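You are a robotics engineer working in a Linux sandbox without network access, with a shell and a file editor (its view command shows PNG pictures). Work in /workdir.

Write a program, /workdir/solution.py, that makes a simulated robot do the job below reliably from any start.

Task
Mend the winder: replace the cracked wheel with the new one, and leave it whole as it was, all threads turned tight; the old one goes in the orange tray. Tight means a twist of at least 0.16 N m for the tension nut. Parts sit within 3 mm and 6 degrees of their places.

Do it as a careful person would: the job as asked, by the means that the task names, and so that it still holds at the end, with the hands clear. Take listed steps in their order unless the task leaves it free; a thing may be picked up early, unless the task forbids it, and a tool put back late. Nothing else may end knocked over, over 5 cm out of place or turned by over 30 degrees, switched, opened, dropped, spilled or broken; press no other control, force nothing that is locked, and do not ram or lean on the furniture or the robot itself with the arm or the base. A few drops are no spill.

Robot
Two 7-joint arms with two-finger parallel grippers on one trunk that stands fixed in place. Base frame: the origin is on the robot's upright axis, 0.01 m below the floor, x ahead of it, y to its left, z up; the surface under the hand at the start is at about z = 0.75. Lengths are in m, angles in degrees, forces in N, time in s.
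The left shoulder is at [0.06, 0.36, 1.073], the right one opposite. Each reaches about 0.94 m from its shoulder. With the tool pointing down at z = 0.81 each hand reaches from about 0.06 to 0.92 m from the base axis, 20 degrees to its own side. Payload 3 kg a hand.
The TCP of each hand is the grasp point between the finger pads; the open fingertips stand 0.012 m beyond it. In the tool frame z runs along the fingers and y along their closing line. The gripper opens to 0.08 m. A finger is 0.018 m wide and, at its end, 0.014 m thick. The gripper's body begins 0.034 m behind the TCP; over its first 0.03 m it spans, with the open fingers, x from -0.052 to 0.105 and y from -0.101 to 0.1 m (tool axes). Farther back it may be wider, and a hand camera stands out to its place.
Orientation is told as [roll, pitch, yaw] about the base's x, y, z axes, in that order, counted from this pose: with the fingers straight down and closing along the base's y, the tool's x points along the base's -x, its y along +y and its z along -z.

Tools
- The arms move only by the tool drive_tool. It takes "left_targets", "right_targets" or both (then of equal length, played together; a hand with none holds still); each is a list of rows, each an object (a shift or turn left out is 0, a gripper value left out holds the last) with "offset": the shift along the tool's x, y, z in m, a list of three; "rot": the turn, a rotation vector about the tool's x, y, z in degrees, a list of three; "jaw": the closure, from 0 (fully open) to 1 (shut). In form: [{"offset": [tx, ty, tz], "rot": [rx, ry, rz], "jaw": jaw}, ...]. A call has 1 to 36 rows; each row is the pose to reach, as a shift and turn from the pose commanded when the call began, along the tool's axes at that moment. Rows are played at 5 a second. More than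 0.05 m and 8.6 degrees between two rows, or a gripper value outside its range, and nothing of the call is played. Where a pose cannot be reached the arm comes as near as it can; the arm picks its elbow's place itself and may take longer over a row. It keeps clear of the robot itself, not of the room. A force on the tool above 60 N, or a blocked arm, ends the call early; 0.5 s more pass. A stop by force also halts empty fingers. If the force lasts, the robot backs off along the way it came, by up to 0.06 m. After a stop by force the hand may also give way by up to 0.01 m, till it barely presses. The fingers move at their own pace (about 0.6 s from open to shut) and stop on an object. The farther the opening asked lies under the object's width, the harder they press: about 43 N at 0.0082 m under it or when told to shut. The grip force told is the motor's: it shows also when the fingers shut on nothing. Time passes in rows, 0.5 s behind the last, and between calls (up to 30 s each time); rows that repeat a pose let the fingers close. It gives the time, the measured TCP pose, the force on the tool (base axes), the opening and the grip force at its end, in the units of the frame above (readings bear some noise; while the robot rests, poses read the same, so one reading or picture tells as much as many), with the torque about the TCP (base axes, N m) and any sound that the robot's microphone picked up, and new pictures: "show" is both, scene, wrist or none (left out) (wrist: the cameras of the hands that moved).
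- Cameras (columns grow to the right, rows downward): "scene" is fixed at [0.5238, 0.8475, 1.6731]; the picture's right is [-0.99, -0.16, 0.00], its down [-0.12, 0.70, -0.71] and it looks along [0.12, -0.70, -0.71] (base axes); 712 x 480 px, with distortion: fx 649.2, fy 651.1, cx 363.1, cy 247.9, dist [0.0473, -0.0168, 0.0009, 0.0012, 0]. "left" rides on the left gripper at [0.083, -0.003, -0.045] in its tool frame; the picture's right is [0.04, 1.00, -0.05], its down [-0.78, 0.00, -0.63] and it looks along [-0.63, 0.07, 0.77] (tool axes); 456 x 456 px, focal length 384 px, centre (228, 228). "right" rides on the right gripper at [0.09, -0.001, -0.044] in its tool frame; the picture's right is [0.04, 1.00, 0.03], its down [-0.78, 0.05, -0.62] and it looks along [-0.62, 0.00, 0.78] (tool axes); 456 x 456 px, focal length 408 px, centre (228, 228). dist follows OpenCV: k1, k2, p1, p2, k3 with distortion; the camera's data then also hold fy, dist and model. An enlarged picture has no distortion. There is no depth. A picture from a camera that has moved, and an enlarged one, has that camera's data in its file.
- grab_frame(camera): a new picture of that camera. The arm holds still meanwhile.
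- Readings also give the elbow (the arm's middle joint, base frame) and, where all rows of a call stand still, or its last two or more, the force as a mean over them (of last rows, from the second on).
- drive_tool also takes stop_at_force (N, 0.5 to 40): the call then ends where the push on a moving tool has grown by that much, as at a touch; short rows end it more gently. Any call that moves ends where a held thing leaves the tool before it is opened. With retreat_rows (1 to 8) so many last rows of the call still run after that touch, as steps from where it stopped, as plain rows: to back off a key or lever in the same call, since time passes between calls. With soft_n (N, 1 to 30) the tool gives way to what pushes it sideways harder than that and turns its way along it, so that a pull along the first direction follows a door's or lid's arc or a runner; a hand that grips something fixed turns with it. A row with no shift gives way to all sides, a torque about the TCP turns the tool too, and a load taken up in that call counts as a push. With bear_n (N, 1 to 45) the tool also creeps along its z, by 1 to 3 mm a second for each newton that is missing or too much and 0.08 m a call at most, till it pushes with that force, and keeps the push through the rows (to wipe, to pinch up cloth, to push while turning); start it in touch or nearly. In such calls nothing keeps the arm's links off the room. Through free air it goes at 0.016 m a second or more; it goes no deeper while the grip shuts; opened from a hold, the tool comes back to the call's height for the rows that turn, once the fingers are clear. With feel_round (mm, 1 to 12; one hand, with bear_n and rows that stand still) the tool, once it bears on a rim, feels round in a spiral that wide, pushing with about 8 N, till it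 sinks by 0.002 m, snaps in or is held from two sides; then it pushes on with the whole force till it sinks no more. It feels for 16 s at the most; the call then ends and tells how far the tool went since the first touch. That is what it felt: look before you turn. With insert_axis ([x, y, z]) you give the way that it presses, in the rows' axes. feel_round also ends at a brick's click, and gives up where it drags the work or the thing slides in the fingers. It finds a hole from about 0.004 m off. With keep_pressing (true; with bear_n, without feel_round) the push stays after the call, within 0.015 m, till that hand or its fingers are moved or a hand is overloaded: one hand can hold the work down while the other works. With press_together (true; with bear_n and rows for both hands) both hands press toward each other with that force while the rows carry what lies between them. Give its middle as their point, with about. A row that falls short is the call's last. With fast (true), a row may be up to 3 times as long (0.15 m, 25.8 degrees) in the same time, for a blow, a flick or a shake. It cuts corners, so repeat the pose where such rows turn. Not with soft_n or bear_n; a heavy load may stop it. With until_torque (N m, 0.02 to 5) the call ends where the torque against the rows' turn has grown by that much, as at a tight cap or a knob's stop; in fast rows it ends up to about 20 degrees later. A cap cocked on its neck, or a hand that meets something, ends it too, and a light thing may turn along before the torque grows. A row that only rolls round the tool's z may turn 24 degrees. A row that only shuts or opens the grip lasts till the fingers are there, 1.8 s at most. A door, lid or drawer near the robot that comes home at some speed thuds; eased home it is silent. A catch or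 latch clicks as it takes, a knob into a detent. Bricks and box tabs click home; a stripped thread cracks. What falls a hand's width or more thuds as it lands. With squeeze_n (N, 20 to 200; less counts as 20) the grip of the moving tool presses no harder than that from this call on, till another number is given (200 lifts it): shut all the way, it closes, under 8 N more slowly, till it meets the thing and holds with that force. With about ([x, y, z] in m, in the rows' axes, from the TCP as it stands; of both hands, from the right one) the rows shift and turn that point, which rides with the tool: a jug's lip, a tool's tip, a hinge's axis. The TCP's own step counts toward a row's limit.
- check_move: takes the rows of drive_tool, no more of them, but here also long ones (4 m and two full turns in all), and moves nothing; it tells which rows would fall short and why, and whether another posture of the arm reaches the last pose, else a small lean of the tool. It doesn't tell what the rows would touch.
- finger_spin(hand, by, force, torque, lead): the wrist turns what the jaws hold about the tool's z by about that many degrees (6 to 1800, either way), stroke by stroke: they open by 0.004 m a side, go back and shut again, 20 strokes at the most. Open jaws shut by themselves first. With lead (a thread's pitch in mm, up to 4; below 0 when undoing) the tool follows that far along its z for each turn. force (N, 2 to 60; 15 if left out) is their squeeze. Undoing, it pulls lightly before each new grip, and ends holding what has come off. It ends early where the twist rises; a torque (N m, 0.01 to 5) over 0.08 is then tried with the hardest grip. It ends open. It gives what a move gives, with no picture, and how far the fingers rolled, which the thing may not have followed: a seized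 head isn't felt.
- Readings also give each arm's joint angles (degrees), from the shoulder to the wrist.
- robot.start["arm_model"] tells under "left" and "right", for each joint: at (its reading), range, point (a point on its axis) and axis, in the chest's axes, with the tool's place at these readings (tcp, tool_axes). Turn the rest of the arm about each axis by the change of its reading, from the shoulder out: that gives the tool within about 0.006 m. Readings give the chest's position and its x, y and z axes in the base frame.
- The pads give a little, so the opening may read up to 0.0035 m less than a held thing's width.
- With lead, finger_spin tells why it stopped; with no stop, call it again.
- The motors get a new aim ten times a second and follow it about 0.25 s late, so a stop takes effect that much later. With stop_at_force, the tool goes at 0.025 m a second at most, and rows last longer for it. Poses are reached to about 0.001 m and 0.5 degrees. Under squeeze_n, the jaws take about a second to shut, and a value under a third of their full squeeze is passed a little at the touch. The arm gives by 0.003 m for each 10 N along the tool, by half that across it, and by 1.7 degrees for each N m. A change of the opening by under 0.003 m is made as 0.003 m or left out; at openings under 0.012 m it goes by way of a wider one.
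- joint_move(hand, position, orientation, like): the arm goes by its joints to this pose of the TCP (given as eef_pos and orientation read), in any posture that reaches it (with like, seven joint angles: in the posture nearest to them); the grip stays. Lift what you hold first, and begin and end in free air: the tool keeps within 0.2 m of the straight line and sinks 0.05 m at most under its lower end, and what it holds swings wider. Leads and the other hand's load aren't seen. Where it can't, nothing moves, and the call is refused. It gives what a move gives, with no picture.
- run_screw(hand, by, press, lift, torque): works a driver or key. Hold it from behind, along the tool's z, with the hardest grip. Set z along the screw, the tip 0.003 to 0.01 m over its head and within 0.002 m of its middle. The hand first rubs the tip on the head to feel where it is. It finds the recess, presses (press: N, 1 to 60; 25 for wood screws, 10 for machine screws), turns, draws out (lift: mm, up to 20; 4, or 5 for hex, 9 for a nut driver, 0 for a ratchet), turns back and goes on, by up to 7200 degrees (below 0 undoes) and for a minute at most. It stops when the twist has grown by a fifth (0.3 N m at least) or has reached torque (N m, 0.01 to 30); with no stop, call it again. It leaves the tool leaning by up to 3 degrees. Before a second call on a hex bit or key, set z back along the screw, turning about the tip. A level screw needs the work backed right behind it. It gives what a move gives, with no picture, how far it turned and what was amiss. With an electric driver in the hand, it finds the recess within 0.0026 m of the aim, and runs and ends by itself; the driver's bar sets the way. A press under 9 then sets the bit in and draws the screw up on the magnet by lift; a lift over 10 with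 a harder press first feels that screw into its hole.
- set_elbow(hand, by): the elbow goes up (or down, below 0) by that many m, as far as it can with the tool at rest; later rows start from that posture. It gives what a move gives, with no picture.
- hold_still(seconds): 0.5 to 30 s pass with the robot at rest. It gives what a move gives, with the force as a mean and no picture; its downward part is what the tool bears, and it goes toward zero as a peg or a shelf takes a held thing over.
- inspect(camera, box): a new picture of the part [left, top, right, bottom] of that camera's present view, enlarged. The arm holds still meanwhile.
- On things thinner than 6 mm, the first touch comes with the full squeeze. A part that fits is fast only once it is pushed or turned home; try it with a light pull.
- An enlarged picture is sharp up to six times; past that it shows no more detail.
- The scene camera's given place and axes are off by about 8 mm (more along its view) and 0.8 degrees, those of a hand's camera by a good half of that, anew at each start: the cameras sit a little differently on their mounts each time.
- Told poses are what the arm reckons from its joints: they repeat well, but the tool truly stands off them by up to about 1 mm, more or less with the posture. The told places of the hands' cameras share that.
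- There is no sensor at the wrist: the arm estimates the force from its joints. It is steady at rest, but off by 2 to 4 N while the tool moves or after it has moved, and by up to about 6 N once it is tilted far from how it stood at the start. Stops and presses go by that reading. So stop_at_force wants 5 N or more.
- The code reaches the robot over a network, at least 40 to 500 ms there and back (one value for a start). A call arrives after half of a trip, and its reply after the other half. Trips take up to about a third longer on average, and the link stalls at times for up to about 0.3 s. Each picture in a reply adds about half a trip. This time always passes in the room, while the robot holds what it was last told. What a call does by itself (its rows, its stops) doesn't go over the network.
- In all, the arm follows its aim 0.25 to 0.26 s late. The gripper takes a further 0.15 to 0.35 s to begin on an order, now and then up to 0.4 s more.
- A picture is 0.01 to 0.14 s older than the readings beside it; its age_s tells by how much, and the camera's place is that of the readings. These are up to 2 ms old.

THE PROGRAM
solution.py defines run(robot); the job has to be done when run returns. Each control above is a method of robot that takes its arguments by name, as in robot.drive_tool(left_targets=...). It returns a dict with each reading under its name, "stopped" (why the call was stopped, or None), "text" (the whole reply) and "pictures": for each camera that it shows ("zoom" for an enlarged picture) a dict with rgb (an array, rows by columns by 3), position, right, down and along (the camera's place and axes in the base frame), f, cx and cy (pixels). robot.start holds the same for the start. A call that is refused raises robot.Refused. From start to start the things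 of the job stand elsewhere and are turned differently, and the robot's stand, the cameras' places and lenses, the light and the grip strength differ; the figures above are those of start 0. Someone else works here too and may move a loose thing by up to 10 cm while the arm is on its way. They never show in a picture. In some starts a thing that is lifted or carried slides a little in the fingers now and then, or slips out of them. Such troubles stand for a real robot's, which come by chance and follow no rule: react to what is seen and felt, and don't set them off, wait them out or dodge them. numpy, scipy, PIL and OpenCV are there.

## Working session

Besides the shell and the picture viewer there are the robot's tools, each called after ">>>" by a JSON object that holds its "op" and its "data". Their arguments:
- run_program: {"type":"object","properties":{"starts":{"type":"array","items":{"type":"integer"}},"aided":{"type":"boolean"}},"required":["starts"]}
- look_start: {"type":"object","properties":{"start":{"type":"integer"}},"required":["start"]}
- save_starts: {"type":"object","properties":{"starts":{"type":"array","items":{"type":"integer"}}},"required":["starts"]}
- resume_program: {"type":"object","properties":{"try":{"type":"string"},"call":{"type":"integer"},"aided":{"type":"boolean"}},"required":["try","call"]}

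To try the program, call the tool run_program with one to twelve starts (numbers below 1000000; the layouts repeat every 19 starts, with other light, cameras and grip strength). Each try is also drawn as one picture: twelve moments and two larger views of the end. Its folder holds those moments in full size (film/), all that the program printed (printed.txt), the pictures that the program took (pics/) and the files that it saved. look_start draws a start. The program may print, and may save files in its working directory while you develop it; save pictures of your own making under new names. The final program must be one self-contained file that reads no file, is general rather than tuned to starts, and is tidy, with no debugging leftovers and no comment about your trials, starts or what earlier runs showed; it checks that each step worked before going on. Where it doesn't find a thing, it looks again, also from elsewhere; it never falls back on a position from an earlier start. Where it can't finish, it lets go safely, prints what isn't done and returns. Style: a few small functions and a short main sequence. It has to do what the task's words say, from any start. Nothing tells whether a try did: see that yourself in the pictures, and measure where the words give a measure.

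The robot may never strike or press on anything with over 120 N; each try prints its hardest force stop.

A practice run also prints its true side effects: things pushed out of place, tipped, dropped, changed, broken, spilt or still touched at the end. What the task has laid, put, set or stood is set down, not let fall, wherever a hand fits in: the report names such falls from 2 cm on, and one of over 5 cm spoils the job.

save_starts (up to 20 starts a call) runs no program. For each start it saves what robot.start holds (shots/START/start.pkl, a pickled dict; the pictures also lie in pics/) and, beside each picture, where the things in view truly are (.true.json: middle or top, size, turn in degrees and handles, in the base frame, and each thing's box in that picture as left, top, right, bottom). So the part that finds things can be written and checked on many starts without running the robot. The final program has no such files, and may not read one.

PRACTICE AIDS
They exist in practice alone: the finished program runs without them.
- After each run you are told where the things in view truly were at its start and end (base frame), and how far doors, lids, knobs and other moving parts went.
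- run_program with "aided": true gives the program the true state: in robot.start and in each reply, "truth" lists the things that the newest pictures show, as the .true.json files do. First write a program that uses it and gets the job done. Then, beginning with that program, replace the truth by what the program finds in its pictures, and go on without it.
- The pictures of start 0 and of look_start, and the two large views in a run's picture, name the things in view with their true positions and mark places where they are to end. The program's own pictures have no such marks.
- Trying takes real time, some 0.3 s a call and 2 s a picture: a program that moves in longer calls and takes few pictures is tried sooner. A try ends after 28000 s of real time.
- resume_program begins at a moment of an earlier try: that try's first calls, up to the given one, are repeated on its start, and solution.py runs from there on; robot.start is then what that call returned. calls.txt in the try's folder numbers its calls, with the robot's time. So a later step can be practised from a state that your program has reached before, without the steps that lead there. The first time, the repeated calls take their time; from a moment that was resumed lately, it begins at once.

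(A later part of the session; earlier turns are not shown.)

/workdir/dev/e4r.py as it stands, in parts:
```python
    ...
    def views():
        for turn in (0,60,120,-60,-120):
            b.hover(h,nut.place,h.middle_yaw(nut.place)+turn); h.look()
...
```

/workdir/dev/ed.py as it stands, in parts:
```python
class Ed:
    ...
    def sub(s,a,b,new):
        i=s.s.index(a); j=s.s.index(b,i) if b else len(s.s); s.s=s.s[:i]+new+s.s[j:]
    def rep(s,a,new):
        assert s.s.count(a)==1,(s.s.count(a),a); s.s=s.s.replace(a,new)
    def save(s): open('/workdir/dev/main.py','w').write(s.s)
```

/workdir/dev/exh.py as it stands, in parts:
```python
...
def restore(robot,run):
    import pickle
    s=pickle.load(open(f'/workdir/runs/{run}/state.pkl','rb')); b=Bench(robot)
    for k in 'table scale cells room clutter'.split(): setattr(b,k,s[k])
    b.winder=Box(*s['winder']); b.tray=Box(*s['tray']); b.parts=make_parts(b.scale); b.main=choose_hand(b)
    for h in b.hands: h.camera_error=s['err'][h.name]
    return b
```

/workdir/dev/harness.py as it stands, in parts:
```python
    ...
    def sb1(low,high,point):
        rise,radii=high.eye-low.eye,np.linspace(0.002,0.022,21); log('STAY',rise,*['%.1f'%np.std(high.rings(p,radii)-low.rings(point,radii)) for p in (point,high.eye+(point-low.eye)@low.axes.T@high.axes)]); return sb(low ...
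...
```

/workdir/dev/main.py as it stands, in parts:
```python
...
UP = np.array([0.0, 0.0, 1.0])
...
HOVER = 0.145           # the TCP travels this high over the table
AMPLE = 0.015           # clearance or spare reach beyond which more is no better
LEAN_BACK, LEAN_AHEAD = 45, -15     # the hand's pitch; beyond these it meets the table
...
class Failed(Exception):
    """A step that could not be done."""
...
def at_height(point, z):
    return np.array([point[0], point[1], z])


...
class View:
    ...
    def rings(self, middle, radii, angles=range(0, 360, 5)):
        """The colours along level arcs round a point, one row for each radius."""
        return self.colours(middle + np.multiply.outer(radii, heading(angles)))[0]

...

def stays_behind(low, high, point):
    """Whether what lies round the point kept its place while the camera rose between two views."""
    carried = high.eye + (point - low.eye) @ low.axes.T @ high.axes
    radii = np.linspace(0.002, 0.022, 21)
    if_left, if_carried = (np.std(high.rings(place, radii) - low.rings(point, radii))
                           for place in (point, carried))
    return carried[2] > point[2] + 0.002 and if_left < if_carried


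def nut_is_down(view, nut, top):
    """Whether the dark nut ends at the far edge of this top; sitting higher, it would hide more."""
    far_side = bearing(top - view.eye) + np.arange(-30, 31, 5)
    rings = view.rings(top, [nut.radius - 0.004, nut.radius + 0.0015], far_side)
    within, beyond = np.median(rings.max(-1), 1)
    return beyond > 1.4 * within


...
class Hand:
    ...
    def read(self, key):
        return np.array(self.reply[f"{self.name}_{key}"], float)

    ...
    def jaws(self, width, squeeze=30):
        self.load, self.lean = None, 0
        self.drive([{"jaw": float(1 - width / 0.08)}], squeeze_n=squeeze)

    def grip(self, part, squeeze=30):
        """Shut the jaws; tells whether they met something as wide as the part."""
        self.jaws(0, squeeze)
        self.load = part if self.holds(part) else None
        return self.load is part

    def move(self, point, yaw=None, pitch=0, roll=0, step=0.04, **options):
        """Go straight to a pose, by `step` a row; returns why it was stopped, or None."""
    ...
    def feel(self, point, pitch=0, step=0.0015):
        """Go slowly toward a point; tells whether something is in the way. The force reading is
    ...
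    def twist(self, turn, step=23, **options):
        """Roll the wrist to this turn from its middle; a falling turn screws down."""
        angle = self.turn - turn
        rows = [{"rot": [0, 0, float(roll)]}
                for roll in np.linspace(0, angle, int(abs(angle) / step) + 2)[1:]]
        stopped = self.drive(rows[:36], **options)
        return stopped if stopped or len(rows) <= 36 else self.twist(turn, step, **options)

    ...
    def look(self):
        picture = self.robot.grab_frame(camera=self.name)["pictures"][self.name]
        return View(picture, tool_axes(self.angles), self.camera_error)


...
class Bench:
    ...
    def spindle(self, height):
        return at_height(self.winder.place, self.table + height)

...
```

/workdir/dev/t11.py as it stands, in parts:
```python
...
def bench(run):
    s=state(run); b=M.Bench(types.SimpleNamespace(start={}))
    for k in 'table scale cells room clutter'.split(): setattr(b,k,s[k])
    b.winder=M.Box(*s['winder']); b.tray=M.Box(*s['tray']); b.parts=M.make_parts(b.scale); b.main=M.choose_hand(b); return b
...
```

```bash
cd /workdir && sed -n 560,1100p dev/main.py
```

```text
            yaw = bearing(last - hand.shoulder)
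            self.hover(hand, last - 0.04 * heading(yaw), yaw, height=0.18)
            self.tray = self.search(hand, "tray", lambda view: find_tray(view, self.table), last)
            if apart(self.tray.place, last) < 0.005:
                return
        raise Failed("the tray does not stand still")

    def map_table(self, views, new_wheel):
        """Find the bare table; whatever else is behind it is taken to rise as a leaflet does."""
        cell = 0.002
        cells = grid(np.arange(0.3, 1.05, cell), np.arange(-0.75, 0.75, cell), self.table)
        nearest, plain = np.full(cells.shape[:2], np.inf), np.zeros(cells.shape[:2], bool)
        for view in views:
            rgb, seen = view.colours(cells)
            detail = np.linalg.norm(ndimage.gaussian_laplace(np.sqrt(rgb), 1.2, axes=(0, 1)), axis=2)
            marks, _ = ndimage.label(detail > max(0.1, 3.5 * np.median(detail[seen])), np.ones((3, 3)))
            marked = (marks > 0) & (np.bincount(marks.ravel())[marks] > 12)
            use = seen & (apart(cells, view.eye) < nearest)
            nearest[use] = apart(cells, view.eye)[use]
            plain[use] = (~marked & (rgb.mean(-1) > 0.35 * np.percentile(view.rgb, 90)))[use]
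        room = ndimage.distance_transform_edt(plain) * cell
        fields, _ = ndimage.label(room > 0.014)
        level = (fields > 0) & (np.bincount(fields.ravel())[fields] * cell ** 2 > 0.012)
        known = ((outside(self.winder, cells) < 0.035) | (outside(self.tray, cells) < 0.035)
                 | (apart(cells, new_wheel) < 0.045))
        contact = np.bincount(fields[level & known], minlength=fields.max() + 1)
        bare = contact[fields] > 0.25 * contact.max()
        depth = ndimage.distance_transform_edt(~level & ~ndimage.binary_erosion(known, iterations=7)) * cell - 0.014
        raised = (depth > 0) & (depth < 0.1) & np.maximum.accumulate(bare, 0)
        self.cells, self.room = cells[::4, ::4], (room * bare)[::4, ::4]
        self.clutter = (cells + UP * (0.01 + 1.4 * depth[..., None]))[::4, ::4][raised[::4, ::4]]

    def obstacles(self, but):
        """Points on top of everything that stands on the table, but for one part."""
        winder, scale, circle = self.winder, self.scale, heading(np.arange(0, 360, 30))
        points = [self.clutter,
                  self.cells[outside(winder, self.cells) < 0.003] + UP * DECK * scale,
                  self.cells[abs(outside(self.tray, self.cells)) < 0.004] + UP * TRAY_RIM]
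        for side, top in ((-0.5, 0.075), (0, SPINDLE_TIP), (0.5, 0.095)):
            foot = self.spindle(0) + side * FELT_TO_PLATE * scale * heading(winder.yaw + 90)
            points += [foot + 0.007 * circle + UP * z * scale for z in np.linspace(0.06, top, 4)]
        for part in self.parts:
            if part is not but:
                foot = self.spindle(part.seat) if part.place is None else part.place
                points.append(foot + part.radius * circle + UP * part.height)
        return np.vstack(points)

    def free_spot(self, part, hand, poses, taker):
        """Bare table near the winder where `hand` can take these poses and `taker` pick the part up."""
        room = np.min([self.room, outside(self.winder, self.cells), outside(self.tray, self.cells)]
                      + [apart(self.cells, other.place) - other.radius for other in self.parts
                         if other is not part and other.place is not None], 0)
        usable = ((room > part.radius + 0.005) & (taker.spare_reach(self.cells) > 0)
                  & (hand.spare_reach(self.cells) > -0.004 * abs(poses[0][1])))
        spots, obstacles = self.cells[usable], self.obstacles(part)
        appeal = room[usable].clip(max=0.06) - 0.06 * apart(spots, self.winder.place)
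        best = (-np.inf, None, None)
        for k in np.argsort(-appeal)[::1 + len(spots) // 400]:
            if appeal[k] + 3 * AMPLE < best[0] + 0.003:
                break
            grip = best_grip(hand, part, spots[k], obstacles, poses)
            margin = min(grip.margin, best_grip(taker, part, spots[k], obstacles).margin)
            if margin > -0.003 and appeal[k] + 3 * margin > best[0]:
                best = (appeal[k] + 3 * margin, spots[k], grip)
        if best[1] is None:
            raise Failed(f"there is no room to set down the {part.name}")
        return best[1:]


# ---------------------------------------------------------------- getting to know the bench

def triangulate(bench, hand, find, point, yaw, height):
    """Look at one thing from several sides and solve for its place and for the level part of the
    camera's mounting error. Returns them with the sightings, or None if these disagree."""
    rows, values, sightings = [0.05 * np.eye(2, 5, 3)], [np.zeros(2)], []
    for turn, back in ((45, 0.03), (0, 0.08), (0, 0.01), (-45, 0.03), (-135, 0.03), (-180, 0.02)):
        facing = yaw + turn * hand.side
        bench.hover(hand, point - back * heading(facing), facing, height=height)
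        view = hand.look()
        for thing in [t for t in find(view) if apart(t.place, point) < 0.04][:1]:
            point = thing.place
            ray = (point - view.eye) / np.linalg.norm(point - view.eye)
            across = np.eye(3) - np.outer(ray, ray)
            rows.append(across @ np.hstack([np.eye(3), -tool_axes(hand.angles)[:, :2]]))
            values.append(across @ view.eye)
            sightings.append((thing, view.eye))
    rows, values = np.vstack(rows), np.hstack(values)
    solution = np.linalg.lstsq(rows, values, rcond=None)[0]
    if len(sightings) >= 4 and abs(rows @ solution - values).max() < 0.002:
        return solution[:3], solution[3:], sightings


def nearest_sighting(bench, views, name, find):
    """What `find` sees from closest by; the table is looked over again if it sees nothing."""
    for height in (None, 0.44, 0.32):
        views += bench.survey(height) if height else []
        found = [(apart(thing.place, view.eye), thing) for view in views for thing in find(view)]
        if found:
            return min(found, key=lambda pair: pair[0])[1]
    raise Failed(f"the {name} is not to be seen")


def chart(bench, views):
    """Enter the tray, the new wheel and the bare table, at the height and size known so far."""
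    bench.parts = make_parts(bench.scale)
    wheel = bench.parts.new_wheel
    bench.tray = nearest_sighting(bench, views, "tray", lambda view: find_tray(view, bench.table))
    top = nearest_sighting(bench, views, wheel.name, lambda view: find_part(view, wheel, bench.table))
    wheel.place = at_height(top.place, bench.table)
    bench.map_table(views, wheel.place)


def choose_hand(bench):
    """The hand that reaches the winder and the most bare table beside it."""
    roomy = bench.cells[(bench.room > 0.04) & (apart(bench.cells, bench.winder.place) < 0.3)]
    return max(bench.hands, key=lambda hand: (min(hand.spare_reach(bench.winder.place), 0.02),
                                              np.sum(hand.spare_reach(roomy) > 0.02)))


def touch_table(bench):
    hand = bench.main
    spot, grip = bench.free_spot(bench.parts.nut, hand, [(0, 0)], hand)
    bench.hover(hand, spot, grip.yaw)
    hand.jaws(0.02)
    hand.move(spot + 0.05 * UP, step=0.02)
    if not hand.feel(spot - 0.03 * UP):
        raise Failed("the table is not felt where it is seen")
    return hand.tcp[2] - FINGERTIP


def explore(bench):
    """Find the things, choose the working hand, and measure its camera, the table and the winder."""
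    for _ in range(3):
        views = list(bench.survey())
        bench.winder = nearest_sighting(bench, views, "winder", lambda view: find_winder(view, bench.table))
        bench.scale = bench.winder.size[1] / 0.19
        chart(bench, views)
        bench.main = choose_hand(bench)
        solved = triangulate(bench, bench.main, lambda view: find_winder(view, bench.table),
                             bench.winder.place, bench.spindle_yaw(), 0.205)
        if solved:
            break
    else:
        raise Failed("the views of the winder do not agree")
    axis, level_error, sightings = solved
    bench.scale = np.median([box.size[1] / 0.19 * (eye[2] - axis[2]) / (eye[2] - box.place[2])
                             for box, eye in sightings])
    bench.table = touch_table(bench)
    bench.main.camera_error = np.append(level_error, axis[2] - bench.table - DECK * bench.scale)
    bench.winder = bench.winder._replace(place=axis)
    bench.sight_winder()
    chart(bench, views)


# ---------------------------------------------------------------- taking parts

def comes_off(bench, hand):
    """Pull lightly on the held nut: does it follow, and does the winder stay behind?"""
    start = hand.tcp
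    for _ in range(10):
        hand.move(hand.tcp + UP * GIVE * max(hand.read("force")[2] + 5, 2.5))
        rise, pull = hand.tcp[2] - start[2], -hand.read("force")[2]
        if rise > 0.001:
            break
        if pull > (3 if rise < 0.0003 else 5):
            return False
    low = hand.look()
    hand.move(hand.tcp + 0.004 * UP)
    if stays_behind(low, hand.look(), bench.spindle(bench.parts.disc.seat)):
        return True
    hand.feel(start)
    return False


def regrip(bench, hand, nut, height, turn):
    """Let go of the nut, wind the wrist to `turn` and grip again; returns the unloaded torque."""
    hand.jaws(2 * nut.radius + 0.01)
    hand.twist(turn)
    idle = hand.read("moment")[2]
    hand.move(bench.spindle(height + nut.hold))
    idle += hand.read("moment")[2]
    if not hand.grip(nut):
        raise Slipped
    return idle / 2


def unscrew(bench, hand, nut):
    """Turn the gripped nut off stroke by stroke. The first turn presses the winder down,
    which would otherwise turn along."""
    hand.grip(nut, squeeze=200)
    hand.press()
    hand.twist(hand.turn + 40, step=4)
    for stroke in range(24):
        height = nut.seat + min(stroke * THREAD * STROKE / 360, nut.height / 2)
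        regrip(bench, hand, nut, height, -STROKE / 2)
        hand.twist(STROKE / 2)
        if comes_off(bench, hand):
            return
    raise Failed("the nut does not come off")


def lift_off_spindle(bench, hand, part):
    if hand.feel(at_height(hand.tcp, bench.table + HOVER), step=0.004):
        raise Failed(f"the {part.name} sticks on the spindle")


def take_off(bench, part):
    """Take a part off the spindle; returns the hand, or None if the part isn't there."""
    hand = bench.main
    bench.sight_winder()
    hand.jaws(2 * part.radius + 0.014)
    bench.hover(hand, bench.winder.place, bench.spindle_yaw())
    hand.feel(bench.spindle(part.seat + part.hold), step=0.003)
    if not hand.grip(part):
        hand.jaws(2 * part.radius + 0.014)
        part.place = bench.spindle(0)
        return None
    if part is bench.parts.nut and not comes_off(bench, hand):
        unscrew(bench, hand, part)
    lift_off_spindle(bench, hand, part)
    return hand


def choose_grip(bench, part, place, taker):
    """The hand and grip for a loose part: `taker` held upright, unless room or reach forbid it."""
    def merit(choice):
        hand, grip = choice
        return min(grip.margin, 4 * grip.margin) - 0.012 * bool(grip.pitch) + 0.011 * (hand is taker)

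    obstacles = bench.obstacles(part)
    return max(((hand, best_grip(hand, part, place, obstacles, [(0, pitch)]))
                for pitch in PITCHES for hand in bench.hands), key=merit)


def calibrate(bench, hand, part):
    """Measure the second hand's camera on a part whose height is known."""
    top = part.place + UP * part.height
    solved = triangulate(bench, hand, lambda view: find_part(view, part, part.place[2]),
                         top, bearing(top - hand.shoulder), HOVER + 0.02)
    if solved:
        place, level_error, _ = solved
        hand.camera_error = np.append(level_error, place[2] - top[2])


def pick_up(bench, part, taker):
    """One try at a loose part; returns the hand that holds it, or None."""
    def within_reach(view):
        return [top for top in bench.see_part(view, part)
                if choose_grip(bench, part, top.place - UP * part.height, taker)[1].margin > -AMPLE]

    expected = part.place
    hand, grip = choose_grip(bench, part, expected, taker)
    bench.hover(hand, expected, grip.yaw)
    hand.jaws(2 * part.radius + 0.012)
    top = bench.search(hand, part.name, within_reach, expected)
    part.place = top.place - UP * part.height
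    if apart(part.place, expected) > 0.01:
        return None
    if not hand.camera_error.any():
        calibrate(bench, hand, part)
        return None
    if part.tumbled:
        grip = best_grip(hand, part, part.place, bench.obstacles(part), [(0, grip.pitch)], top.yaw)
    bench.hover(hand, top.place, grip.yaw)
    part.inverted = part is bench.parts.nut and hub_is_up(hand.look(), part, top.place)
    hand.move(top.place + 0.06 * UP, grip.yaw, grip.pitch, step=0.02)
    if not still_there(hand.look(), part):
        return None
    tcp = part.place + UP * part.hold
    hand.feel(tcp, grip.pitch, step=0.003)
    if hand.tcp[2] > tcp[2] + 0.003 or not hand.grip(part):
        hand.jaws(2 * part.radius + 0.012)
        return None
    hand.lean = grip.pitch
    bench.rise(hand)
    return hand


# ---------------------------------------------------------------- placing parts

def set_down(bench, hand, part, place, grip):
    """Lower the part until it rests, and let go; tells whether it rested where it should."""
    tcp = place + UP * part.hold
    bench.hover(hand, place, grip.yaw, grip.pitch)
    hand.move(tcp + 0.03 * UP, grip.yaw, grip.pitch, step=0.02)
    hand.feel(tcp - 0.01 * UP, grip.pitch)
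    if hand.tcp[2] > tcp[2] + 0.007:
        return False
    hand.jaws(2 * part.radius + 0.008)
    part.place = place
    return True


def park(bench, hand, part, taker=None):
    """Set the part on bare table, from where `taker` can pick it up."""
    for _ in range(3):
        spot, grip = bench.free_spot(part, hand, [(0, hand.lean)], taker or hand)
        if set_down(bench, hand, part, spot, grip):
            return True
        bench.room = np.minimum(bench.room, apart(bench.cells, spot))
    raise Failed(f"the {part.name} cannot be set down")


def stand_up(bench, hand, spring):
    """Tell by a second grip across the first whether the spring lies on its side. If it does,
    take it by its waist with the hand leaning one way and set it down leaning the other."""
    spot, grip = bench.free_spot(spring, hand, RIGHTING, hand)
    waist = hand.read("width")
    if not set_down(bench, hand, spring, spot, grip):
        return
    hand.jaws(2 * spring.radius + 0.02)
    hand.twist(hand.turn + 90)
    if not hand.grip(spring):
        raise Slipped
    across = hand.read("width")
    spring.tumbled = abs(across - waist) > 0.001 or across > 2 * spring.radius + 0.001
    hand.jaws(2 * spring.radius + 0.012)
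    if spring.tumbled and across > waist:
        hand.feel(spot + 0.04 * UP, step=0.005)
        hand.move(spot + 0.04 * UP, grip.yaw, LEAN_BACK)
        hand.feel(spot + 0.017 * UP, LEAN_BACK)
        if not hand.grip(spring):
            raise Slipped
        set_down(bench, hand, spring, spot, grip._replace(pitch=LEAN_AHEAD))


def turn_over(bench, hand, part):
    """Pass the part to the other hand, which takes it from underneath and sets it down."""
    def post(one, gap):
        return np.array([max(bench.winder.place[0] - 0.05, 0.5),
                         one.side * (part.hold - part.height / 2 + gap), bench.table + 0.3])

    def face(one, gap, **options):
        if one.move(post(one, gap), 0, 45 * one.side, -90 * one.side, **options):
            raise Failed(f"the {part.name} cannot be passed from hand to hand")

    other = bench.other(hand)
    other.jaws(2 * part.radius + 0.014)
    for one in (hand, other):
        one.travel(post(one, 0.16), 0)
    face(hand, 0)
    face(other, 0.06)
    face(other, 0, step=0.003, stop_at_force=9)
    if not other.grip(part):
        raise Slipped
    hand.jaws(2 * part.radius + 0.014)
    face(hand, 0.16, step=0.02)
    park(bench, other, part, hand)


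def lay_in_tray(bench, hand, part):
    bench.sight_tray(hand)
    place = bench.tray.place
    grip = best_grip(hand, part, place, bench.obstacles(part))
    if hand.spare_reach(place) < -0.003 or not set_down(bench, hand, part, place, grip):
        return False
    bench.rise(hand)
    return any(outside(bench.tray, c.place) < -part.radius for c in find_part(hand.look(), part, place[2]))


def slide_down(bench, hand, part, spirals):
    """Lower the held part to its seat, feeling round for the spindle if need be, and let go."""
    bench.sight_winder()
    seat = bench.spindle(part.seat + part.hold)
    bench.hover(hand, seat, bench.spindle_yaw())
    hand.feel(seat - 0.004 * UP)
    for width in spirals:
        if hand.tcp[2] > seat[2] + 0.005:
            hand.drive([{}] * 3, bear_n=5, feel_round=width)
            hand.move(hand.tcp + 0.001 * UP)
            hand.feel(at_height(hand.tcp, seat[2] - 0.004))
    if hand.tcp[2] > seat[2] + 0.005 or apart(hand.tcp, seat) > 0.008:
        lift_off_spindle(bench, hand, part)
        return False
    hand.jaws(2 * part.radius + 0.014)
    part.place = None
    return True


def fit(bench, hand, part):
    return slide_down(bench, hand, part, spirals=(4, 5))


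def fit_spring(bench, hand, spring):
    """Seat the spring; two grips across each other centre it on the much thinner spindle."""
    if not slide_down(bench, hand, spring, spirals=()):
        spring.tumbled = True
        return False
    for yaw in (bench.spindle_yaw() - 90 * hand.side, bench.spindle_yaw()):
        hand.move(bench.spindle(spring.seat + spring.hold), yaw)
        if not hand.grip(spring):
            raise Slipped
        hand.jaws(2 * spring.radius + 0.014)
    return True


def start_thread(bench, hand, nut):
    """Turn the nut on the spindle's tip until it withstands a light pull. In case it sits off
    the middle of the fingers, it is also tried a little to either side."""
    for shift in (0, -0.002, 0.002):
        bench.sight_winder()
        yaw = max(bench.spindle_yaw(), hand.middle_yaw(bench.winder.place))
        seat = bench.spindle(nut.seat + nut.hold) + shift * heading(yaw)
        bench.hover(hand, seat, yaw)
        hand.feel(seat)
        run_down(hand)
        if not comes_off(bench, hand):
            nut.place = None
            return True
        lift_off_spindle(bench, hand, nut)
    return False


def run_down(hand):
    """One stroke down the thread; tells whether it met resistance."""
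    hand.press()
    return bool(hand.twist(-STROKE / 2, step=5, until_torque=1.75 * TIGHT))


def tighten(hand, nut, idle):
    """Turn the nut on by small steps, reading the torque at rest; tells whether it came tight."""
    hand.grip(nut, squeeze=200)
    hand.press()
    torques = [0] * 16
    for step in range(50):
        hand.twist(hand.turn - 1.5)
        torques.append(hand.read("moment")[2] - idle)
        if any(np.mean(torques[-n:]) > TIGHT + TORQUE_NOISE / np.sqrt(n) for n in (1, 4, 16)):
            return True
        if step > 11 and np.mean(torques[-6:]) < 0.4 * TIGHT:
            break
    return False


def screw_on(bench, hand, nut):
    """Run the nut down until it binds, tighten it, and see whether it sits where it belongs."""
    if not start_thread(bench, hand, nut):
        return False
    idle, bound = [], False
    for _ in range(30):
        idle.append(regrip(bench, hand, nut, nut.seat + 0.002, STROKE / 2))
        if bound and tighten(hand, nut, np.mean(idle)):
            break
        bound = run_down(hand)
    else:
        raise Failed("the nut does not come tight")
    hand.jaws(2 * nut.radius + 0.016)
    bench.sight_winder()
    return nut_is_down(hand.look(), nut, bench.spindle(nut.seat + nut.height))


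# ---------------------------------------------------------------- the job

def bring(bench, part, deliver):
    """Take a part from wherever it is and deliver it. It goes by way of the table if it has to
    change hands or grip, and is looked for and fetched again if it slips."""
    misses = 0
    for _ in range(24):
        taker = bench.main
        if deliver is lay_in_tray and taker.spare_reach(bench.tray.place) < 0:
            taker = max(bench.hands, key=lambda hand: hand.spare_reach(bench.tray.place))
        try:
            hand = take_off(bench, part) if part.place is None else pick_up(bench, part, taker)
            if hand is taker and not hand.lean:
                if part.tumbled:
                    stand_up(bench, hand, part)
                elif part.inverted:
                    turn_over(bench, hand, part)
                elif deliver(bench, hand, part):
                    return
                else:
                    misses += 1
            if hand and hand.load:
                park(bench, hand, part, taker)
        except Slipped:
            hand = min(bench.hands, key=lambda hand: hand.tcp[2])
            hand.jaws(2 * part.radius + 0.012)
            on_spindle = apart(hand.tcp, bench.winder.place) < 0.06
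            part.place = None if on_spindle else at_height(hand.tcp, bench.table)
            part.tumbled = part is bench.parts.spring
        if misses > 3:
            break
    raise Failed(f"the {part.name} could not be brought to its place")


def let_go(bench):
    """Set down whatever is still held and take both hands away."""
    for hand in sorted(bench.hands, key=lambda hand: hand.tcp[2]):
        if hand.load and hand.tcp[2] > bench.table + HOVER - 0.01:
            park(bench, hand, hand.load)
        hand.jaws(min(hand.read("width") + 0.01, 0.08))
        bench.withdraw(hand)


def run(robot):
    bench = Bench(robot)
    steps = [("take off the nut", "nut", park),
             ("take off the spring", "spring", park),
             ("take off the disc", "disc", park),
             ("put the cracked wheel in the tray", "old_wheel", lay_in_tray),
             ("fit the new wheel", "new_wheel", fit),
             ("refit the disc", "disc", fit),
             ("refit the spring", "spring", fit_spring),
             ("screw the nut tight", "nut", screw_on)]
    try:
        explore(bench)
        while steps:
            _, name, deliver = steps[0]
            bring(bench, getattr(bench.parts, name), deliver)
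            steps.pop(0)
    except (Failed, robot.Refused) as trouble:
        print(f"Stopped: {trouble}. Not done: {', '.join(step[0] for step in steps)}.")
    try:
        let_go(bench)
    except (Failed, Slipped, robot.Refused) as trouble:
        print(f"The hands could not be cleared: {trouble}")
```

```bash
cd /workdir && cat dev/mk.sh dev/ex.sh dev/exl.sh dev/harness.py dev/e6.py dev/ed.py dev/sm.py
```

```text
cd /workdir; (cat dev/main.py; echo "INJECT=${1:-0}; SEED=${2:-0}"; cat dev/harness.py) > solution.py; python -c "import solution"
cd /workdir; cat dev/main.py dev/exh.py $1 > solution.py; python -c "import solution"
cd /workdir; (cat dev/main.py dev/exh.py $1; echo "INJECT=SEED=0"; cat dev/harness.py) > solution.py; python -c "import solution"

# ======== dev harness (not part of the final program)
import time as _time, sys as _sys, traceback as _tb
_run=run
def run(robot):
    L=open('log.txt','w'); np.set_printoptions(precision=4,suppress=True,linewidth=200); G=_run.__globals__; st={'t':0,'d':0,'n':0,'truth':{},'b':None}
    rng=np.random.default_rng(int(abs(sum(robot.start['left_eef_pos']))*1e4)+SEED)
    def log(*a): print('%5.1f #%d'%(st['t'],st['n']),' '*st['d'],*a,file=L,flush=True)
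    def short(x):
        if isinstance(x,Hand): return x.name
        if isinstance(x,Part): return x.name.split()[-1]+('' if x.place is None else str(x.place))
        if isinstance(x,(Bench,View)): return ''
        if callable(x): return x.__name__
        if isinstance(x,np.ndarray): return str(x) if x.size<7 else ''
        if isinstance(x,(float,np.floating)): return '%.4g'%x
        if isinstance(x,(tuple,list)): return '('+' '.join(short(i) for i in x[:6])+')'
        return str(x)
    def wrap(o,n):
        f=o[n] if isinstance(o,dict) else getattr(o,n)
        def g(*a,**k):
            if isinstance(a[0],Bench): st['b']=a[0]
            log('>',n,*map(short,a)); st['d']+=1
            try: r=f(*a,**k)
            except Exception as e: st['d']-=1; log('!',n,repr(e)); raise
            st['d']-=1; log('<',n,short(r)[:200]); return r
        g.__name__=n
        if isinstance(o,dict): o[n]=g
        else: setattr(o,n,g)
    for n in 'explore triangulate nearest_sighting choose_hand touch_table comes_off unscrew take_off pick_up set_down park lay_in_tray slide_down start_thread fit_spring calibrate screw_on bring let_go stand_up tighten turn_over hub_is_up'.split():
        if n in G: wrap(G,n)
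    for n in 'search free_spot'.split(): wrap(Bench,n)
    if INJECT==-1:
        pk=G['park']
        def park1(b,h,p,*a):
            if p is b.parts.nut and not st.get('flipped'): st['flipped']=1; G['turn_over'](b,h,p); return True
            return pk(b,h,p,*a)
        G['park']=park1
    sb=G['stays_behind']
    def sb1(low,high,point):
        rise,radii=high.eye-low.eye,np.linspace(0.002,0.022,21); log('STAY',rise,*['%.1f'%np.std(high.rings(p,radii)-low.rings(point,radii)) for p in (point,high.eye+(point-low.eye)@low.axes.T@high.axes)]); return sb(low,high,point)
    G['stays_behind']=sb1
    class R:
        start=robot.start; Refused=robot.Refused
        def __getattr__(s,n):
            def f(**k):
                if INJECT and n=='drive_tool' and len(k)==1 and st['b']:
                    key=list(k)[0]; h=st['b'].hands[key[0]=='r']; rows=k[key]
                    if h.load and len(rows)>4 and 'offset' in rows[0] and st.get(h.load.name,0)<INJECT and rng.random()<0.17:
                        j=rng.integers(1,len(rows)-1); rows=[dict(x) for x in rows]+[dict(rows[-1]) for _ in range(4)]
                        rows[max(j-1,0)]['jaw']=float(1-(h.read('width')+.008)/.08); k={key:rows[:j+3]}; st[h.load.name]=st.get(h.load.name,0)+1; log('INJECT',h.load.name)
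                r=getattr(robot,n)(**k); st['n']+=1; st['t']=r.get('t',st['t'])
                if st['t']>(2400 if INJECT else 1500)+robot.start.get('t',0): raise RuntimeError('dev time limit')
                if n=='drive_tool':
                    h='left' if 'left_targets' in k else 'right'; b=st['b']; p=np.array(r[h+'_eef_pos'])
                    ex=[l[:150] for l in r['text'].split('\n') if not l.startswith(('t:','left_','right_','chest','right joints','left joints','stops so'))]
                    ex=['TOUCH' if 'changed by as much' in l else 'TORQUE' if 'torque grew' in l else l for l in ex]
                    log('  .',h[0],len(k[h+'_targets']),' '.join('%s=%s'%(a[:5],v) for a,v in k.items() if 'targets' not in a),'%.4f %.4f h%.4f'%(p[0],p[1],p[2]-(b.table if b else 0)),r[h+'_orientation'],'F',r[h+'_force'],'Mz',r[h+'_moment'][2],'w',r[h+'_width'],r[h+'_finger_force'],'q',*np.round(r[h+'_joint angles']).astype(int),*ex)
                for t in r.get('truth') or []:
                    if 'centre' in t and any(w in t['name'] for w in('wheel','tension','pressure','winder','tray')):
                        o=st['truth'].get(t['name']); v=(t['centre'],t['yaw'],t['tilt'])
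                        if o is None or np.linalg.norm(np.subtract(o[0],v[0]))>0.0009 or abs(o[1]-v[1])>1.5 or o[2]!=v[2]: log('  TRUE',t['name'],*v,t['foot_top_z']); st['truth'][t['name']]=v
                return r
            return f
    t0=_time.process_time()
    try: _run(R())
    except Exception: _tb.print_exc(file=L); raise
    finally:
        b=st['b']; log('END cpu %.0f'%(_time.process_time()-t0),'table',short(b.table),'scale',short(b.scale),[h.camera_error for h in b.hands],short(b.winder))
        import pickle; pickle.dump(dict(table=b.table,scale=b.scale,cells=b.cells,room=b.room,clutter=b.clutter,winder=b.winder and tuple(b.winder),tray=b.tray and tuple(b.tray),err={h.name:h.camera_error for h in b.hands}),open('state.pkl','wb'))
def run(robot):
    b=restore(robot,'031_start104'); h=b.hands[1]; w=b.parts.old_wheel
    def sh(tag):
        T={t['name']:t for t in robot.grab_frame(camera='right')['truth']}; t=T.get('cracked wheel')
        print(tag,h.tcp,h.read('width'),h.read('force')[2],t and (t['centre'],t['tilt']))
        return t and t['centre'][2]>0.7465
    z=h.tcp
    def stuck(tag):
        h.move(z+0.005*UP); s=sh(tag); h.feel(z); return s
    stuck('first')
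    h.feel(z-0.004*UP); sh('pressed')
    if stuck('after press'):
        h.grip(w); h.jaws(2*w.radius+0.008); sh('regripped'); stuck('after regrip')
    for k in range(5):
        h.move(z); h.grip(w); h.move(z+0.01*UP); h.feel(z-0.01*UP); h.jaws(2*w.radius+0.008); stuck('again %d'%k)
class Ed:
    def __init__(s): s.s=open('/workdir/dev/main.py').read()
    def sub(s,a,b,new):
        i=s.s.index(a); j=s.s.index(b,i) if b else len(s.s); s.s=s.s[:i]+new+s.s[j:]
    def rep(s,a,new):
        assert s.s.count(a)==1,(s.s.count(a),a); s.s=s.s.replace(a,new)
    def save(s): open('/workdir/dev/main.py','w').write(s.s)
"""one line per run: end state, events"""
import sys,glob,re,os,numpy as np
for d in sorted(glob.glob(f'/workdir/runs/{sys.argv[1]}_start*'),key=lambda d:(d.split('/')[-1][:3],int(d.split('start')[1]))):
    L=open(d+'/log.txt').read().split('\n')
    wy=[float(l.split('] ')[1].split()[0]) for l in L if 'TRUE bobbin' in l]
    ev=[]
    for i,l in enumerate(L):
        t=l.split('#')[0].strip()
        m=re.search(r'! (\w+) (\w+)',l)
        if m and '! ' not in L[i-1]: ev.append(f'{t}:{m[2]}@{m[1]}')
        m=re.search(r'< (slide_down|start_thread|screw_on|set_down|lay_in_tray|tighten|take_off|triangulate) (False|None)',l)
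        if m: ev.append(f'{t}:{m[1]}X')
        if 'feel_=' in l: ev.append(f'{t}:spiral')
        if '> stand_up' in l: ev.append(f'{t}:stand_up')
        if '> turn_over' in l: ev.append(f'{t}:turn_over')
        if 'at its end' in l: ev.append(f'{t}:JOINT')
        elif 'out of reach' in l: ev.append(f'{t}:short')
        if 'STAY' in l: ev.append(t+':stay'+'/'.join(l.split()[-2:]))
    tq=[]
    for i,l in enumerate(L):
        if '< tighten True' in l: tq=[re.search(r'Mz (\S+)',x)[1] for x in L[:i] if ' Mz ' in x][-4:]
    print(d.split('/')[-1],[l for l in L if 'END' in l][0].split('table')[0].strip(),'picks',sum('> pick_up' in l for l in L),'dyaw',wy and (wy[-1]-wy[0]+180)%360-180,'tq',*tq,'|',*ev[:12],open(d+'/printed.txt').read().strip()[:150] if os.path.exists(d+'/printed.txt') else '')
```

```bash
cd /workdir && cat dev/exh.py && grep -n "#17[5-9] \|#18[0-3] " runs/031_start104/log.txt | cut -c1-220; cp dev/main.py dev/main_033.py; cat > /tmp/e.py <<'EOF'
import sys; sys.path.insert(0,'/workdir/dev')
from ed import Ed
e=Ed()
e.sub('def stays_behind(','def nut_is_down(','''def stays_behind(low, high, point, radius):
    """Whether what lies round the point kept its place while the camera rose between two views."""
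    carried = high.eye + (point - low.eye) @ low.axes.T @ high.axes
    radii = np.linspace(0.002, radius, 21)
    if_left, if_carried = (np.std(high.rings(place, radii) - low.rings(point, radii))
                           for place in (point, carried))
    return carried[2] > point[2] + 0.002 and if_left < if_carried


''')
e.rep('''hand.look(), bench.spindle(bench.parts.disc.seat)):''','''hand.look(), bench.spindle(bench.parts.disc.seat), 0.022):''')
e.rep('''def set_down(bench, hand, part, place, grip):''','''def release(hand, part, pitch):
    """Let go and rise a little. A part that clings to a finger is gripped and released again."""
    for _ in range(5):
        hand.jaws(2 * part.radius + 0.008)
        rest, low = hand.tcp, hand.look()
        hand.move(rest + PARTING * UP, pitch=pitch)
        if stays_behind(low, hand.look(), part.place + UP * part.height, part.radius + 0.002):
            return
        hand.feel(rest, pitch)
        hand.grip(part)
    raise Failed(f"the {part.name} clings to the fingers")


def set_down(bench, hand, part, place, grip):''')
e.rep('''    hand.jaws(2 * part.radius + 0.008)
    part.place = place
    return True''','''    part.place = place
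    release(hand, part, grip.pitch)
    return True''')
e.rep('''    hand.twist(hand.turn + 90)
    if not hand.grip(spring):''','''    hand.twist(hand.turn + 90)
    hand.feel(hand.tcp - PARTING * UP)
    if not hand.grip(spring):''')
e.rep('''AMPLE = 0.015 ''','''PARTING = 0.005         # the hand rises this far to see that a part stays behind
AMPLE = 0.015 ''')
e.save()
s=open('/workdir/dev/harness.py').read()
s=s.replace('def sb1(low,high,point):','def sb1(low,high,point,radius):').replace('np.linspace(0.002,0.022,21); log','np.linspace(0.002,radius,21); log').replace('return sb(low,high,point)','return sb(low,high,point,radius)').replace("pick_up set_down","pick_up release set_down")
open('/workdir/dev/harness.py','w').write(s)
EOF
python /tmp/e.py
cat > dev/e7.py <<'EOF'
def run(robot):
    b=restore(robot,'031_start104'); h=b.hands[1]; w=b.parts.old_wheel
    def sh(tag):
        T={t['name']:t for t in robot.grab_frame(camera='right')['truth']}; t=T.get('cracked wheel')
        print(tag,h.tcp,h.read('width'),h.read('force')[2],t and (t['centre'],t['tilt']))
    z=h.tcp; w.place=at_height(z,b.table)
    release(h,w,0); sh('first')
    for k in range(8):
        h.feel(z); h.grip(w); h.move(z+0.01*UP); h.feel(z-0.01*UP); release(h,w,0); sh('again %d'%k)
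EOF
sh dev/exl.sh dev/e7.py
```

```text
np.set_printoptions(precision=4,suppress=True,linewidth=200)
def tr(h,name):
    for t in h.reply.get('truth') or []:
        if name in t['name'] and 'centre' in t: return t
def show(h,tag,names=('tension nut','winder')):
    ts=[tr(h,n) for n in names]
    print(tag,'z%.4f'%h.tcp[2],'yaw%.1f'%h.angles[2],'F',h.read('force'),'Mz',h.read('moment')[2],'w',h.read('width'),h.read('finger_force'),*[(t['centre'][2],t['yaw'],t['tilt']) for t in ts if t],(h.reply.get('stopped') or '')[:40])
def restore(robot,run):
    import pickle
    s=pickle.load(open(f'/workdir/runs/{run}/state.pkl','rb')); b=Bench(robot)
    for k in 'table scale cells room clutter'.split(): setattr(b,k,s[k])
    b.winder=Box(*s['winder']); b.tray=Box(*s['tray']); b.parts=make_parts(b.scale); b.main=choose_hand(b)
    for h in b.hands: h.camera_error=s['err'][h.name]
    return b
247:305.1 #175      . r 1 squee=30 0.6037 0.0073 h0.0688 [-0.4, -0.1, -1.3] F [1.4, 0.8, 2.2] Mz -0.12 w 0.0361 31.5 q 8 45 29 100 -31 43 54
248:309.9 #176      . r 21 stop_=6 0.6031 0.0071 h0.1447 [0.1, 0.0, -1.3] F [0.8, 1.2, -0.7] Mz -0.21 w 0.0361 31.1 q 4 37 34 102 -26 49 52
249:309.9 #176   < take_off right
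250:309.9 #176   > park  right wheel left
251:309.9 #176    > free_spot  wheel right ((0 0)) left
252:309.9 #176    < free_spot ([0.548  0.162  0.7379] (0.015 -58.07 0))
253:309.9 #176    > set_down  right wheel [0.548  0.162  0.7379] (0.015 -58.07 0)
254:312.4 #177       . r 9  0.5485 0.1624 h0.1445 [0.1, -0.1, -58.1] F [0.8, -0.7, 0.7] Mz 0.0 w 0.0361 31.0 q 28 44 24 85 -21 55 116
255:314.2 #178       . r 6  0.5480 0.1618 h0.0488 [-0.1, 0.0, -58.1] F [1.4, 0.3, 0.8] Mz -0.01 w 0.0361 30.8 q 37 52 12 84 -13 46 112
256:319.7 #179       . r 29 stop_=6 0.5481 0.1624 h0.0187 [-0.1, 0.0, -58.1] F [0.1, 1.5, 0.7] Mz 0.01 w 0.0361 31.0 q 39 55 9 82 -11 44 111 TOUCH
257:321.0 #180       . r 9 stop_=6 0.5481 0.1625 h0.0187 [-0.1, 0.0, -58.1] F [0.5, 1.7, 0.9] Mz -0.03 w 0.0361 31.0 q 40 55 9 82 -11 44 111 TOUCH
258:322.5 #181       . r 1 squee=30 0.5481 0.1625 h0.0188 [-0.1, 0.0, -58.1] F [0.5, 2.1, 1.4] Mz -0.01 w 0.0451 0.0 q 40 55 9 82 -11 44 111
259:322.5 #181    < set_down True
260:322.5 #181   < park True
261:322.5 #181   > pick_up  wheel[0.548  0.162  0.7379] left
262:324.5 #182      . r 7  0.5476 0.1611 h0.1448 [0.1, 0.1, -58.1] F [0.2, 0.9, -0.4] Mz -0.06 w 0.0451 0.2 q 39 42 10 86 -9 53 110
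263:328.9 #183      . r 19  0.3827 -0.4792 h0.3809 [0.2, -0.1, -0.2] F [1.1, 1.2, 0.8] Mz -0.09 w 0.0451 0.0 q 4 -42 -20 147 -14 73 -7
```

>>> {"op": "resume_program", "data": {"try": "031_start104", "call": 181, "aided": true}}

```text
start 104: the program ran to its end; ended at 425 s after 103 calls; force stops 0; side effects: the hand isn't clear of winder wheel old; picture: runs/034_start104/film.png
truly, at the start (base frame, m): bobbin winder middle [0.603, 0.007, 0.787], turned -91.0 degrees; new wheel middle [0.634, -0.146, 0.744], turned -168.0 degrees; pressure disc middle [0.603, 0.007, 0.805], turned -91.0 degrees; tension nut middle [0.603, 0.007, 0.834], turned -91.0 degrees; cracked wheel middle [0.603, 0.007, 0.794], turned -91.0 degrees; orange tray top [0.639, 0.21, 0.742], turned -74.0 degrees; orange tray middle [0.639, 0.21, 0.75], turned -74.0 degrees; binding strip middle [0.713, 0.398, 0.759], turned -107.0 degrees; leaflet middle [0.879, 0.054, 0.875], turned -93.0 degrees; card rest middle [0.676, 0.454, 0.746], turned -107.0 degrees; cream cotton swatch middle [0.63, 0.514, 0.756], turned -107.0 degrees
truly, at the end (base frame, m): bobbin winder middle [0.603, 0.007, 0.787], turned -87.0 degrees; new wheel middle [0.634, -0.146, 0.744], turned -168.0 degrees; pressure disc middle [0.62, -0.23, 0.742], turned -72.0 degrees; tension spring middle [0.708, -0.206, 0.747], turned -72.0 degrees; tension nut middle [0.556, -0.189, 0.745], turned 88.0 degrees; cracked wheel middle [0.548, 0.162, 0.744], turned -140.0 degrees; orange tray top [0.639, 0.21, 0.742], turned -74.0 degrees; orange tray middle [0.639, 0.21, 0.75], turned -74.0 degrees; binding nut middle [0.604, 0.432, 0.762], turned -107.0 degrees; binding strip middle [0.713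, 0.398, 0.759], turned -107.0 degrees; card rest middle [0.676, 0.454, 0.746], turned -107.0 degrees; leaflet middle [0.879, 0.054, 0.875], turned -93.0 degrees; cream cotton swatch middle [0.63, 0.514, 0.756], turned -107.0 degrees; purple lining swatch middle [0.771, 0.47, 0.756], turned -107.0 degrees
first [0.5479 0.1623 0.7622] 0.0459 -2.1 ([0.548, 0.163, 0.744], 0)
again 0 [0.5484 0.1623 0.7618] 0.0459 0.1 ([0.548, 0.163, 0.744], 0)
again 1 [0.5473 0.1625 0.7625] 0.0459 0.4 ([0.548, 0.163, 0.744], 0)
again 2 [0.5487 0.1612 0.7616] 0.0451 -0.4 ([0.548, 0.162, 0.744], 0)
again 3 [0.5484 0.1625 0.7617] 0.0459 0.4 ([0.548, 0.162, 0.744], 0)
again 4 [0.5474 0.1625 0.7628] 0.0459 -1.8 ([0.547, 0.162, 0.744], 0)
again 5 [0.5485 0.1621 0.762 ] 0.0456 0.1 ([0.549, 0.162, 0.744], 0)
again 6 [0.5481 0.1625 0.7621] 0.0456 0.0 ([0.549, 0.162, 0.744], 0)
again 7 [0.5483 0.1626 0.7611] 0.0456 -0.9 ([0.548, 0.162, 0.744], 0)
```

```bash
cd /workdir && grep -n "STAY\|release\|TRUE crack" runs/034_start104/log.txt | cut -c1-150
```

```text
3:  0.0 #0  > release right wheel[0.5481 0.1624 0.7379] 0
10:323.2 #1     TRUE cracked wheel [0.544, 0.161, 0.745] -143.0 1 [0.738, 0.752]
13:324.4 #3     TRUE cracked wheel [0.544, 0.161, 0.749] -143.0 1 [0.743, 0.756]
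14:324.4 #4   STAY [ 0.     -0.0004  0.0049] 38.6 7.1
16:326.1 #5     TRUE cracked wheel [0.544, 0.161, 0.745] -143.0 2 [0.738, 0.752]
18:327.4 #6     TRUE cracked wheel [0.548, 0.163, 0.744] -143.0 0 [0.738, 0.751]
21:329.8 #10   STAY [0.0003 0.0007 0.0047] 14.8 38.2
22:329.8 #10  < release None
26:334.2 #14    TRUE cracked wheel [0.548, 0.163, 0.754] -143.0 1 [0.747, 0.761]
28:336.7 #15    TRUE cracked wheel [0.548, 0.163, 0.744] -143.0 0 [0.738, 0.751]
30:338.1 #16  > release right wheel[0.5481 0.1624 0.7379] 0
33:340.2 #20   STAY [0.0001 0.     0.0053] 15.4 39.0
34:340.2 #20  < release None
38:344.4 #24    TRUE cracked wheel [0.548, 0.161, 0.754] -143.0 1 [0.747, 0.76]
40:347.1 #25    TRUE cracked wheel [0.548, 0.162, 0.744] -143.0 1 [0.738, 0.751]
42:348.4 #26    TRUE cracked wheel [0.548, 0.163, 0.744] -143.0 1 [0.738, 0.751]
43:348.4 #26  > release right wheel[0.5481 0.1624 0.7379] 0
45:349.6 #27     TRUE cracked wheel [0.548, 0.163, 0.744] -143.0 0 [0.738, 0.751]
47:350.6 #30   STAY [-0.0003  0.      0.0053] 13.7 42.8
48:350.6 #30  < release None
52:354.8 #34    TRUE cracked wheel [0.548, 0.163, 0.754] -143.0 1 [0.747, 0.76]
54:357.3 #35    TRUE cracked wheel [0.548, 0.163, 0.744] -143.0 1 [0.738, 0.751]
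56:358.8 #36    TRUE cracked wheel [0.548, 0.163, 0.744] -143.0 0 [0.738, 0.751]
57:358.8 #36  > release right wheel[0.5481 0.1624 0.7379] 0
59:360.2 #37     TRUE cracked wheel [0.545, 0.16, 0.745] -143.0 2 [0.738, 0.752]
61:361.3 #39     TRUE cracked wheel [0.545, 0.16, 0.75] -143.0 2 [0.743, 0.757]
62:361.3 #40   STAY [0.0001 0.0001 0.0048] 37.1 6.5
64:363.1 #41     TRUE cracked wheel [0.545, 0.16, 0.745] -143.0 2 [0.738, 0.752]
66:364.4 #42     TRUE cracked wheel [0.548, 0.162, 0.745] -143.0 2 [0.738, 0.752]
68:365.6 #43     TRUE cracked wheel [0.548, 0.162, 0.744] -143.0 0 [0.738, 0.751]
70:366.7 #46   STAY [0.0006 0.0007 0.0045] 14.3 37.6
71:366.7 #46  < release None
75:370.9 #50    TRUE cracked wheel [0.548, 0.162, 0.754] -143.0 1 [0.747, 0.76]
77:373.5 #51    TRUE cracked wheel [0.549, 0.162, 0.744] -143.0 0 [0.738, 0.751]
79:374.8 #52  > release right wheel[0.5481 0.1624 0.7379] 0
81:376.0 #53     TRUE cracked wheel [0.548, 0.162, 0.744] -143.0 0 [0.738, 0.751]
83:377.1 #56   STAY [-0.0003 -0.0005  0.0045] 10.1 40.1
84:377.1 #56  < release None
88:381.3 #60    TRUE cracked wheel [0.548, 0.163, 0.754] -143.0 1 [0.747, 0.761]
90:383.8 #61    TRUE cracked wheel [0.548, 0.162, 0.745] -143.0 1 [0.738, 0.751]
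92:385.1 #62    TRUE cracked wheel [0.548, 0.162, 0.744] -143.0 1 [0.738, 0.751]
93:385.1 #62  > release right wheel[0.5481 0.1624 0.7379] 0
95:386.3 #63     TRUE cracked wheel [0.547, 0.162, 0.744] -142.0 0 [0.738, 0.751]
97:387.4 #66   STAY [-0.0003  0.0004  0.0052] 23.3 42.2
98:387.4 #66  < release None
101:390.8 #69    TRUE cracked wheel [0.548, 0.162, 0.744] -142.0 0 [0.738, 0.751]
103:391.7 #70    TRUE cracked wheel [0.548, 0.162, 0.754] -142.0 1 [0.747, 0.76]
105:394.4 #71    TRUE cracked wheel [0.549, 0.163, 0.744] -142.0 0 [0.738, 0.751]
107:395.9 #72    TRUE cracked wheel [0.548, 0.162, 0.744] -142.0 0 [0.738, 0.751]
108:395.9 #72  > release right wheel[0.5481 0.1624 0.7379] 0
110:397.0 #73     TRUE cracked wheel [0.552, 0.165, 0.745] -142.0 2 [0.738, 0.752]
112:398.2 #75     TRUE cracked wheel [0.552, 0.164, 0.749] -142.0 2 [0.742, 0.756]
113:398.2 #76   STAY [0.     0.0001 0.0041] 36.7 5.9
115:399.9 #77     TRUE cracked wheel [0.552, 0.165, 0.745] -142.0 1 [0.738, 0.752]
117:401.4 #78     TRUE cracked wheel [0.549, 0.162, 0.744] -141.0 0 [0.738, 0.751]
120:403.8 #82   STAY [0.0004 0.0002 0.0049] 14.9 42.8
121:403.8 #82  < release None
125:407.9 #86    TRUE cracked wheel [0.548, 0.162, 0.754] -141.0 1 [0.747, 0.761]
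127:410.7 #87    TRUE cracked wheel [0.548, 0.162, 0.744] -141.0 0 [0.738, 0.751]
129:412.2 #88    TRUE cracked wheel [0.549, 0.162, 0.744] -141.0 0 [0.738, 0.751]
130:412.2 #88  > release right wheel[0.5481 0.1624 0.7379] 0
133:414.4 #92   STAY [-0.0004  0.0007  0.0045] 10.7 42.1
134:414.4 #92  < release None
137:417.6 #95    TRUE cracked wheel [0.548, 0.162, 0.744] -140.0 0 [0.738, 0.751]
139:418.6 #96    TRUE cracked wheel [0.548, 0.161, 0.753] -140.0 0 [0.747, 0.76]
141:420.9 #97    TRUE cracked wheel [0.548, 0.163, 0.744] -140.0 0 [0.738, 0.751]
143:422.2 #98    TRUE cracked wheel [0.549, 0.162, 0.744] -140.0 0 [0.738, 0.751]
144:422.2 #98  > release right wheel[0.5481 0.1624 0.7379] 0
146:423.4 #99     TRUE cracked wheel [0.548, 0.162, 0.744] -140.0 0 [0.738, 0.751]
148:424.5 #102   STAY [0.0007 0.     0.0044] 11.5 39.9
149:424.5 #102  < release None
```

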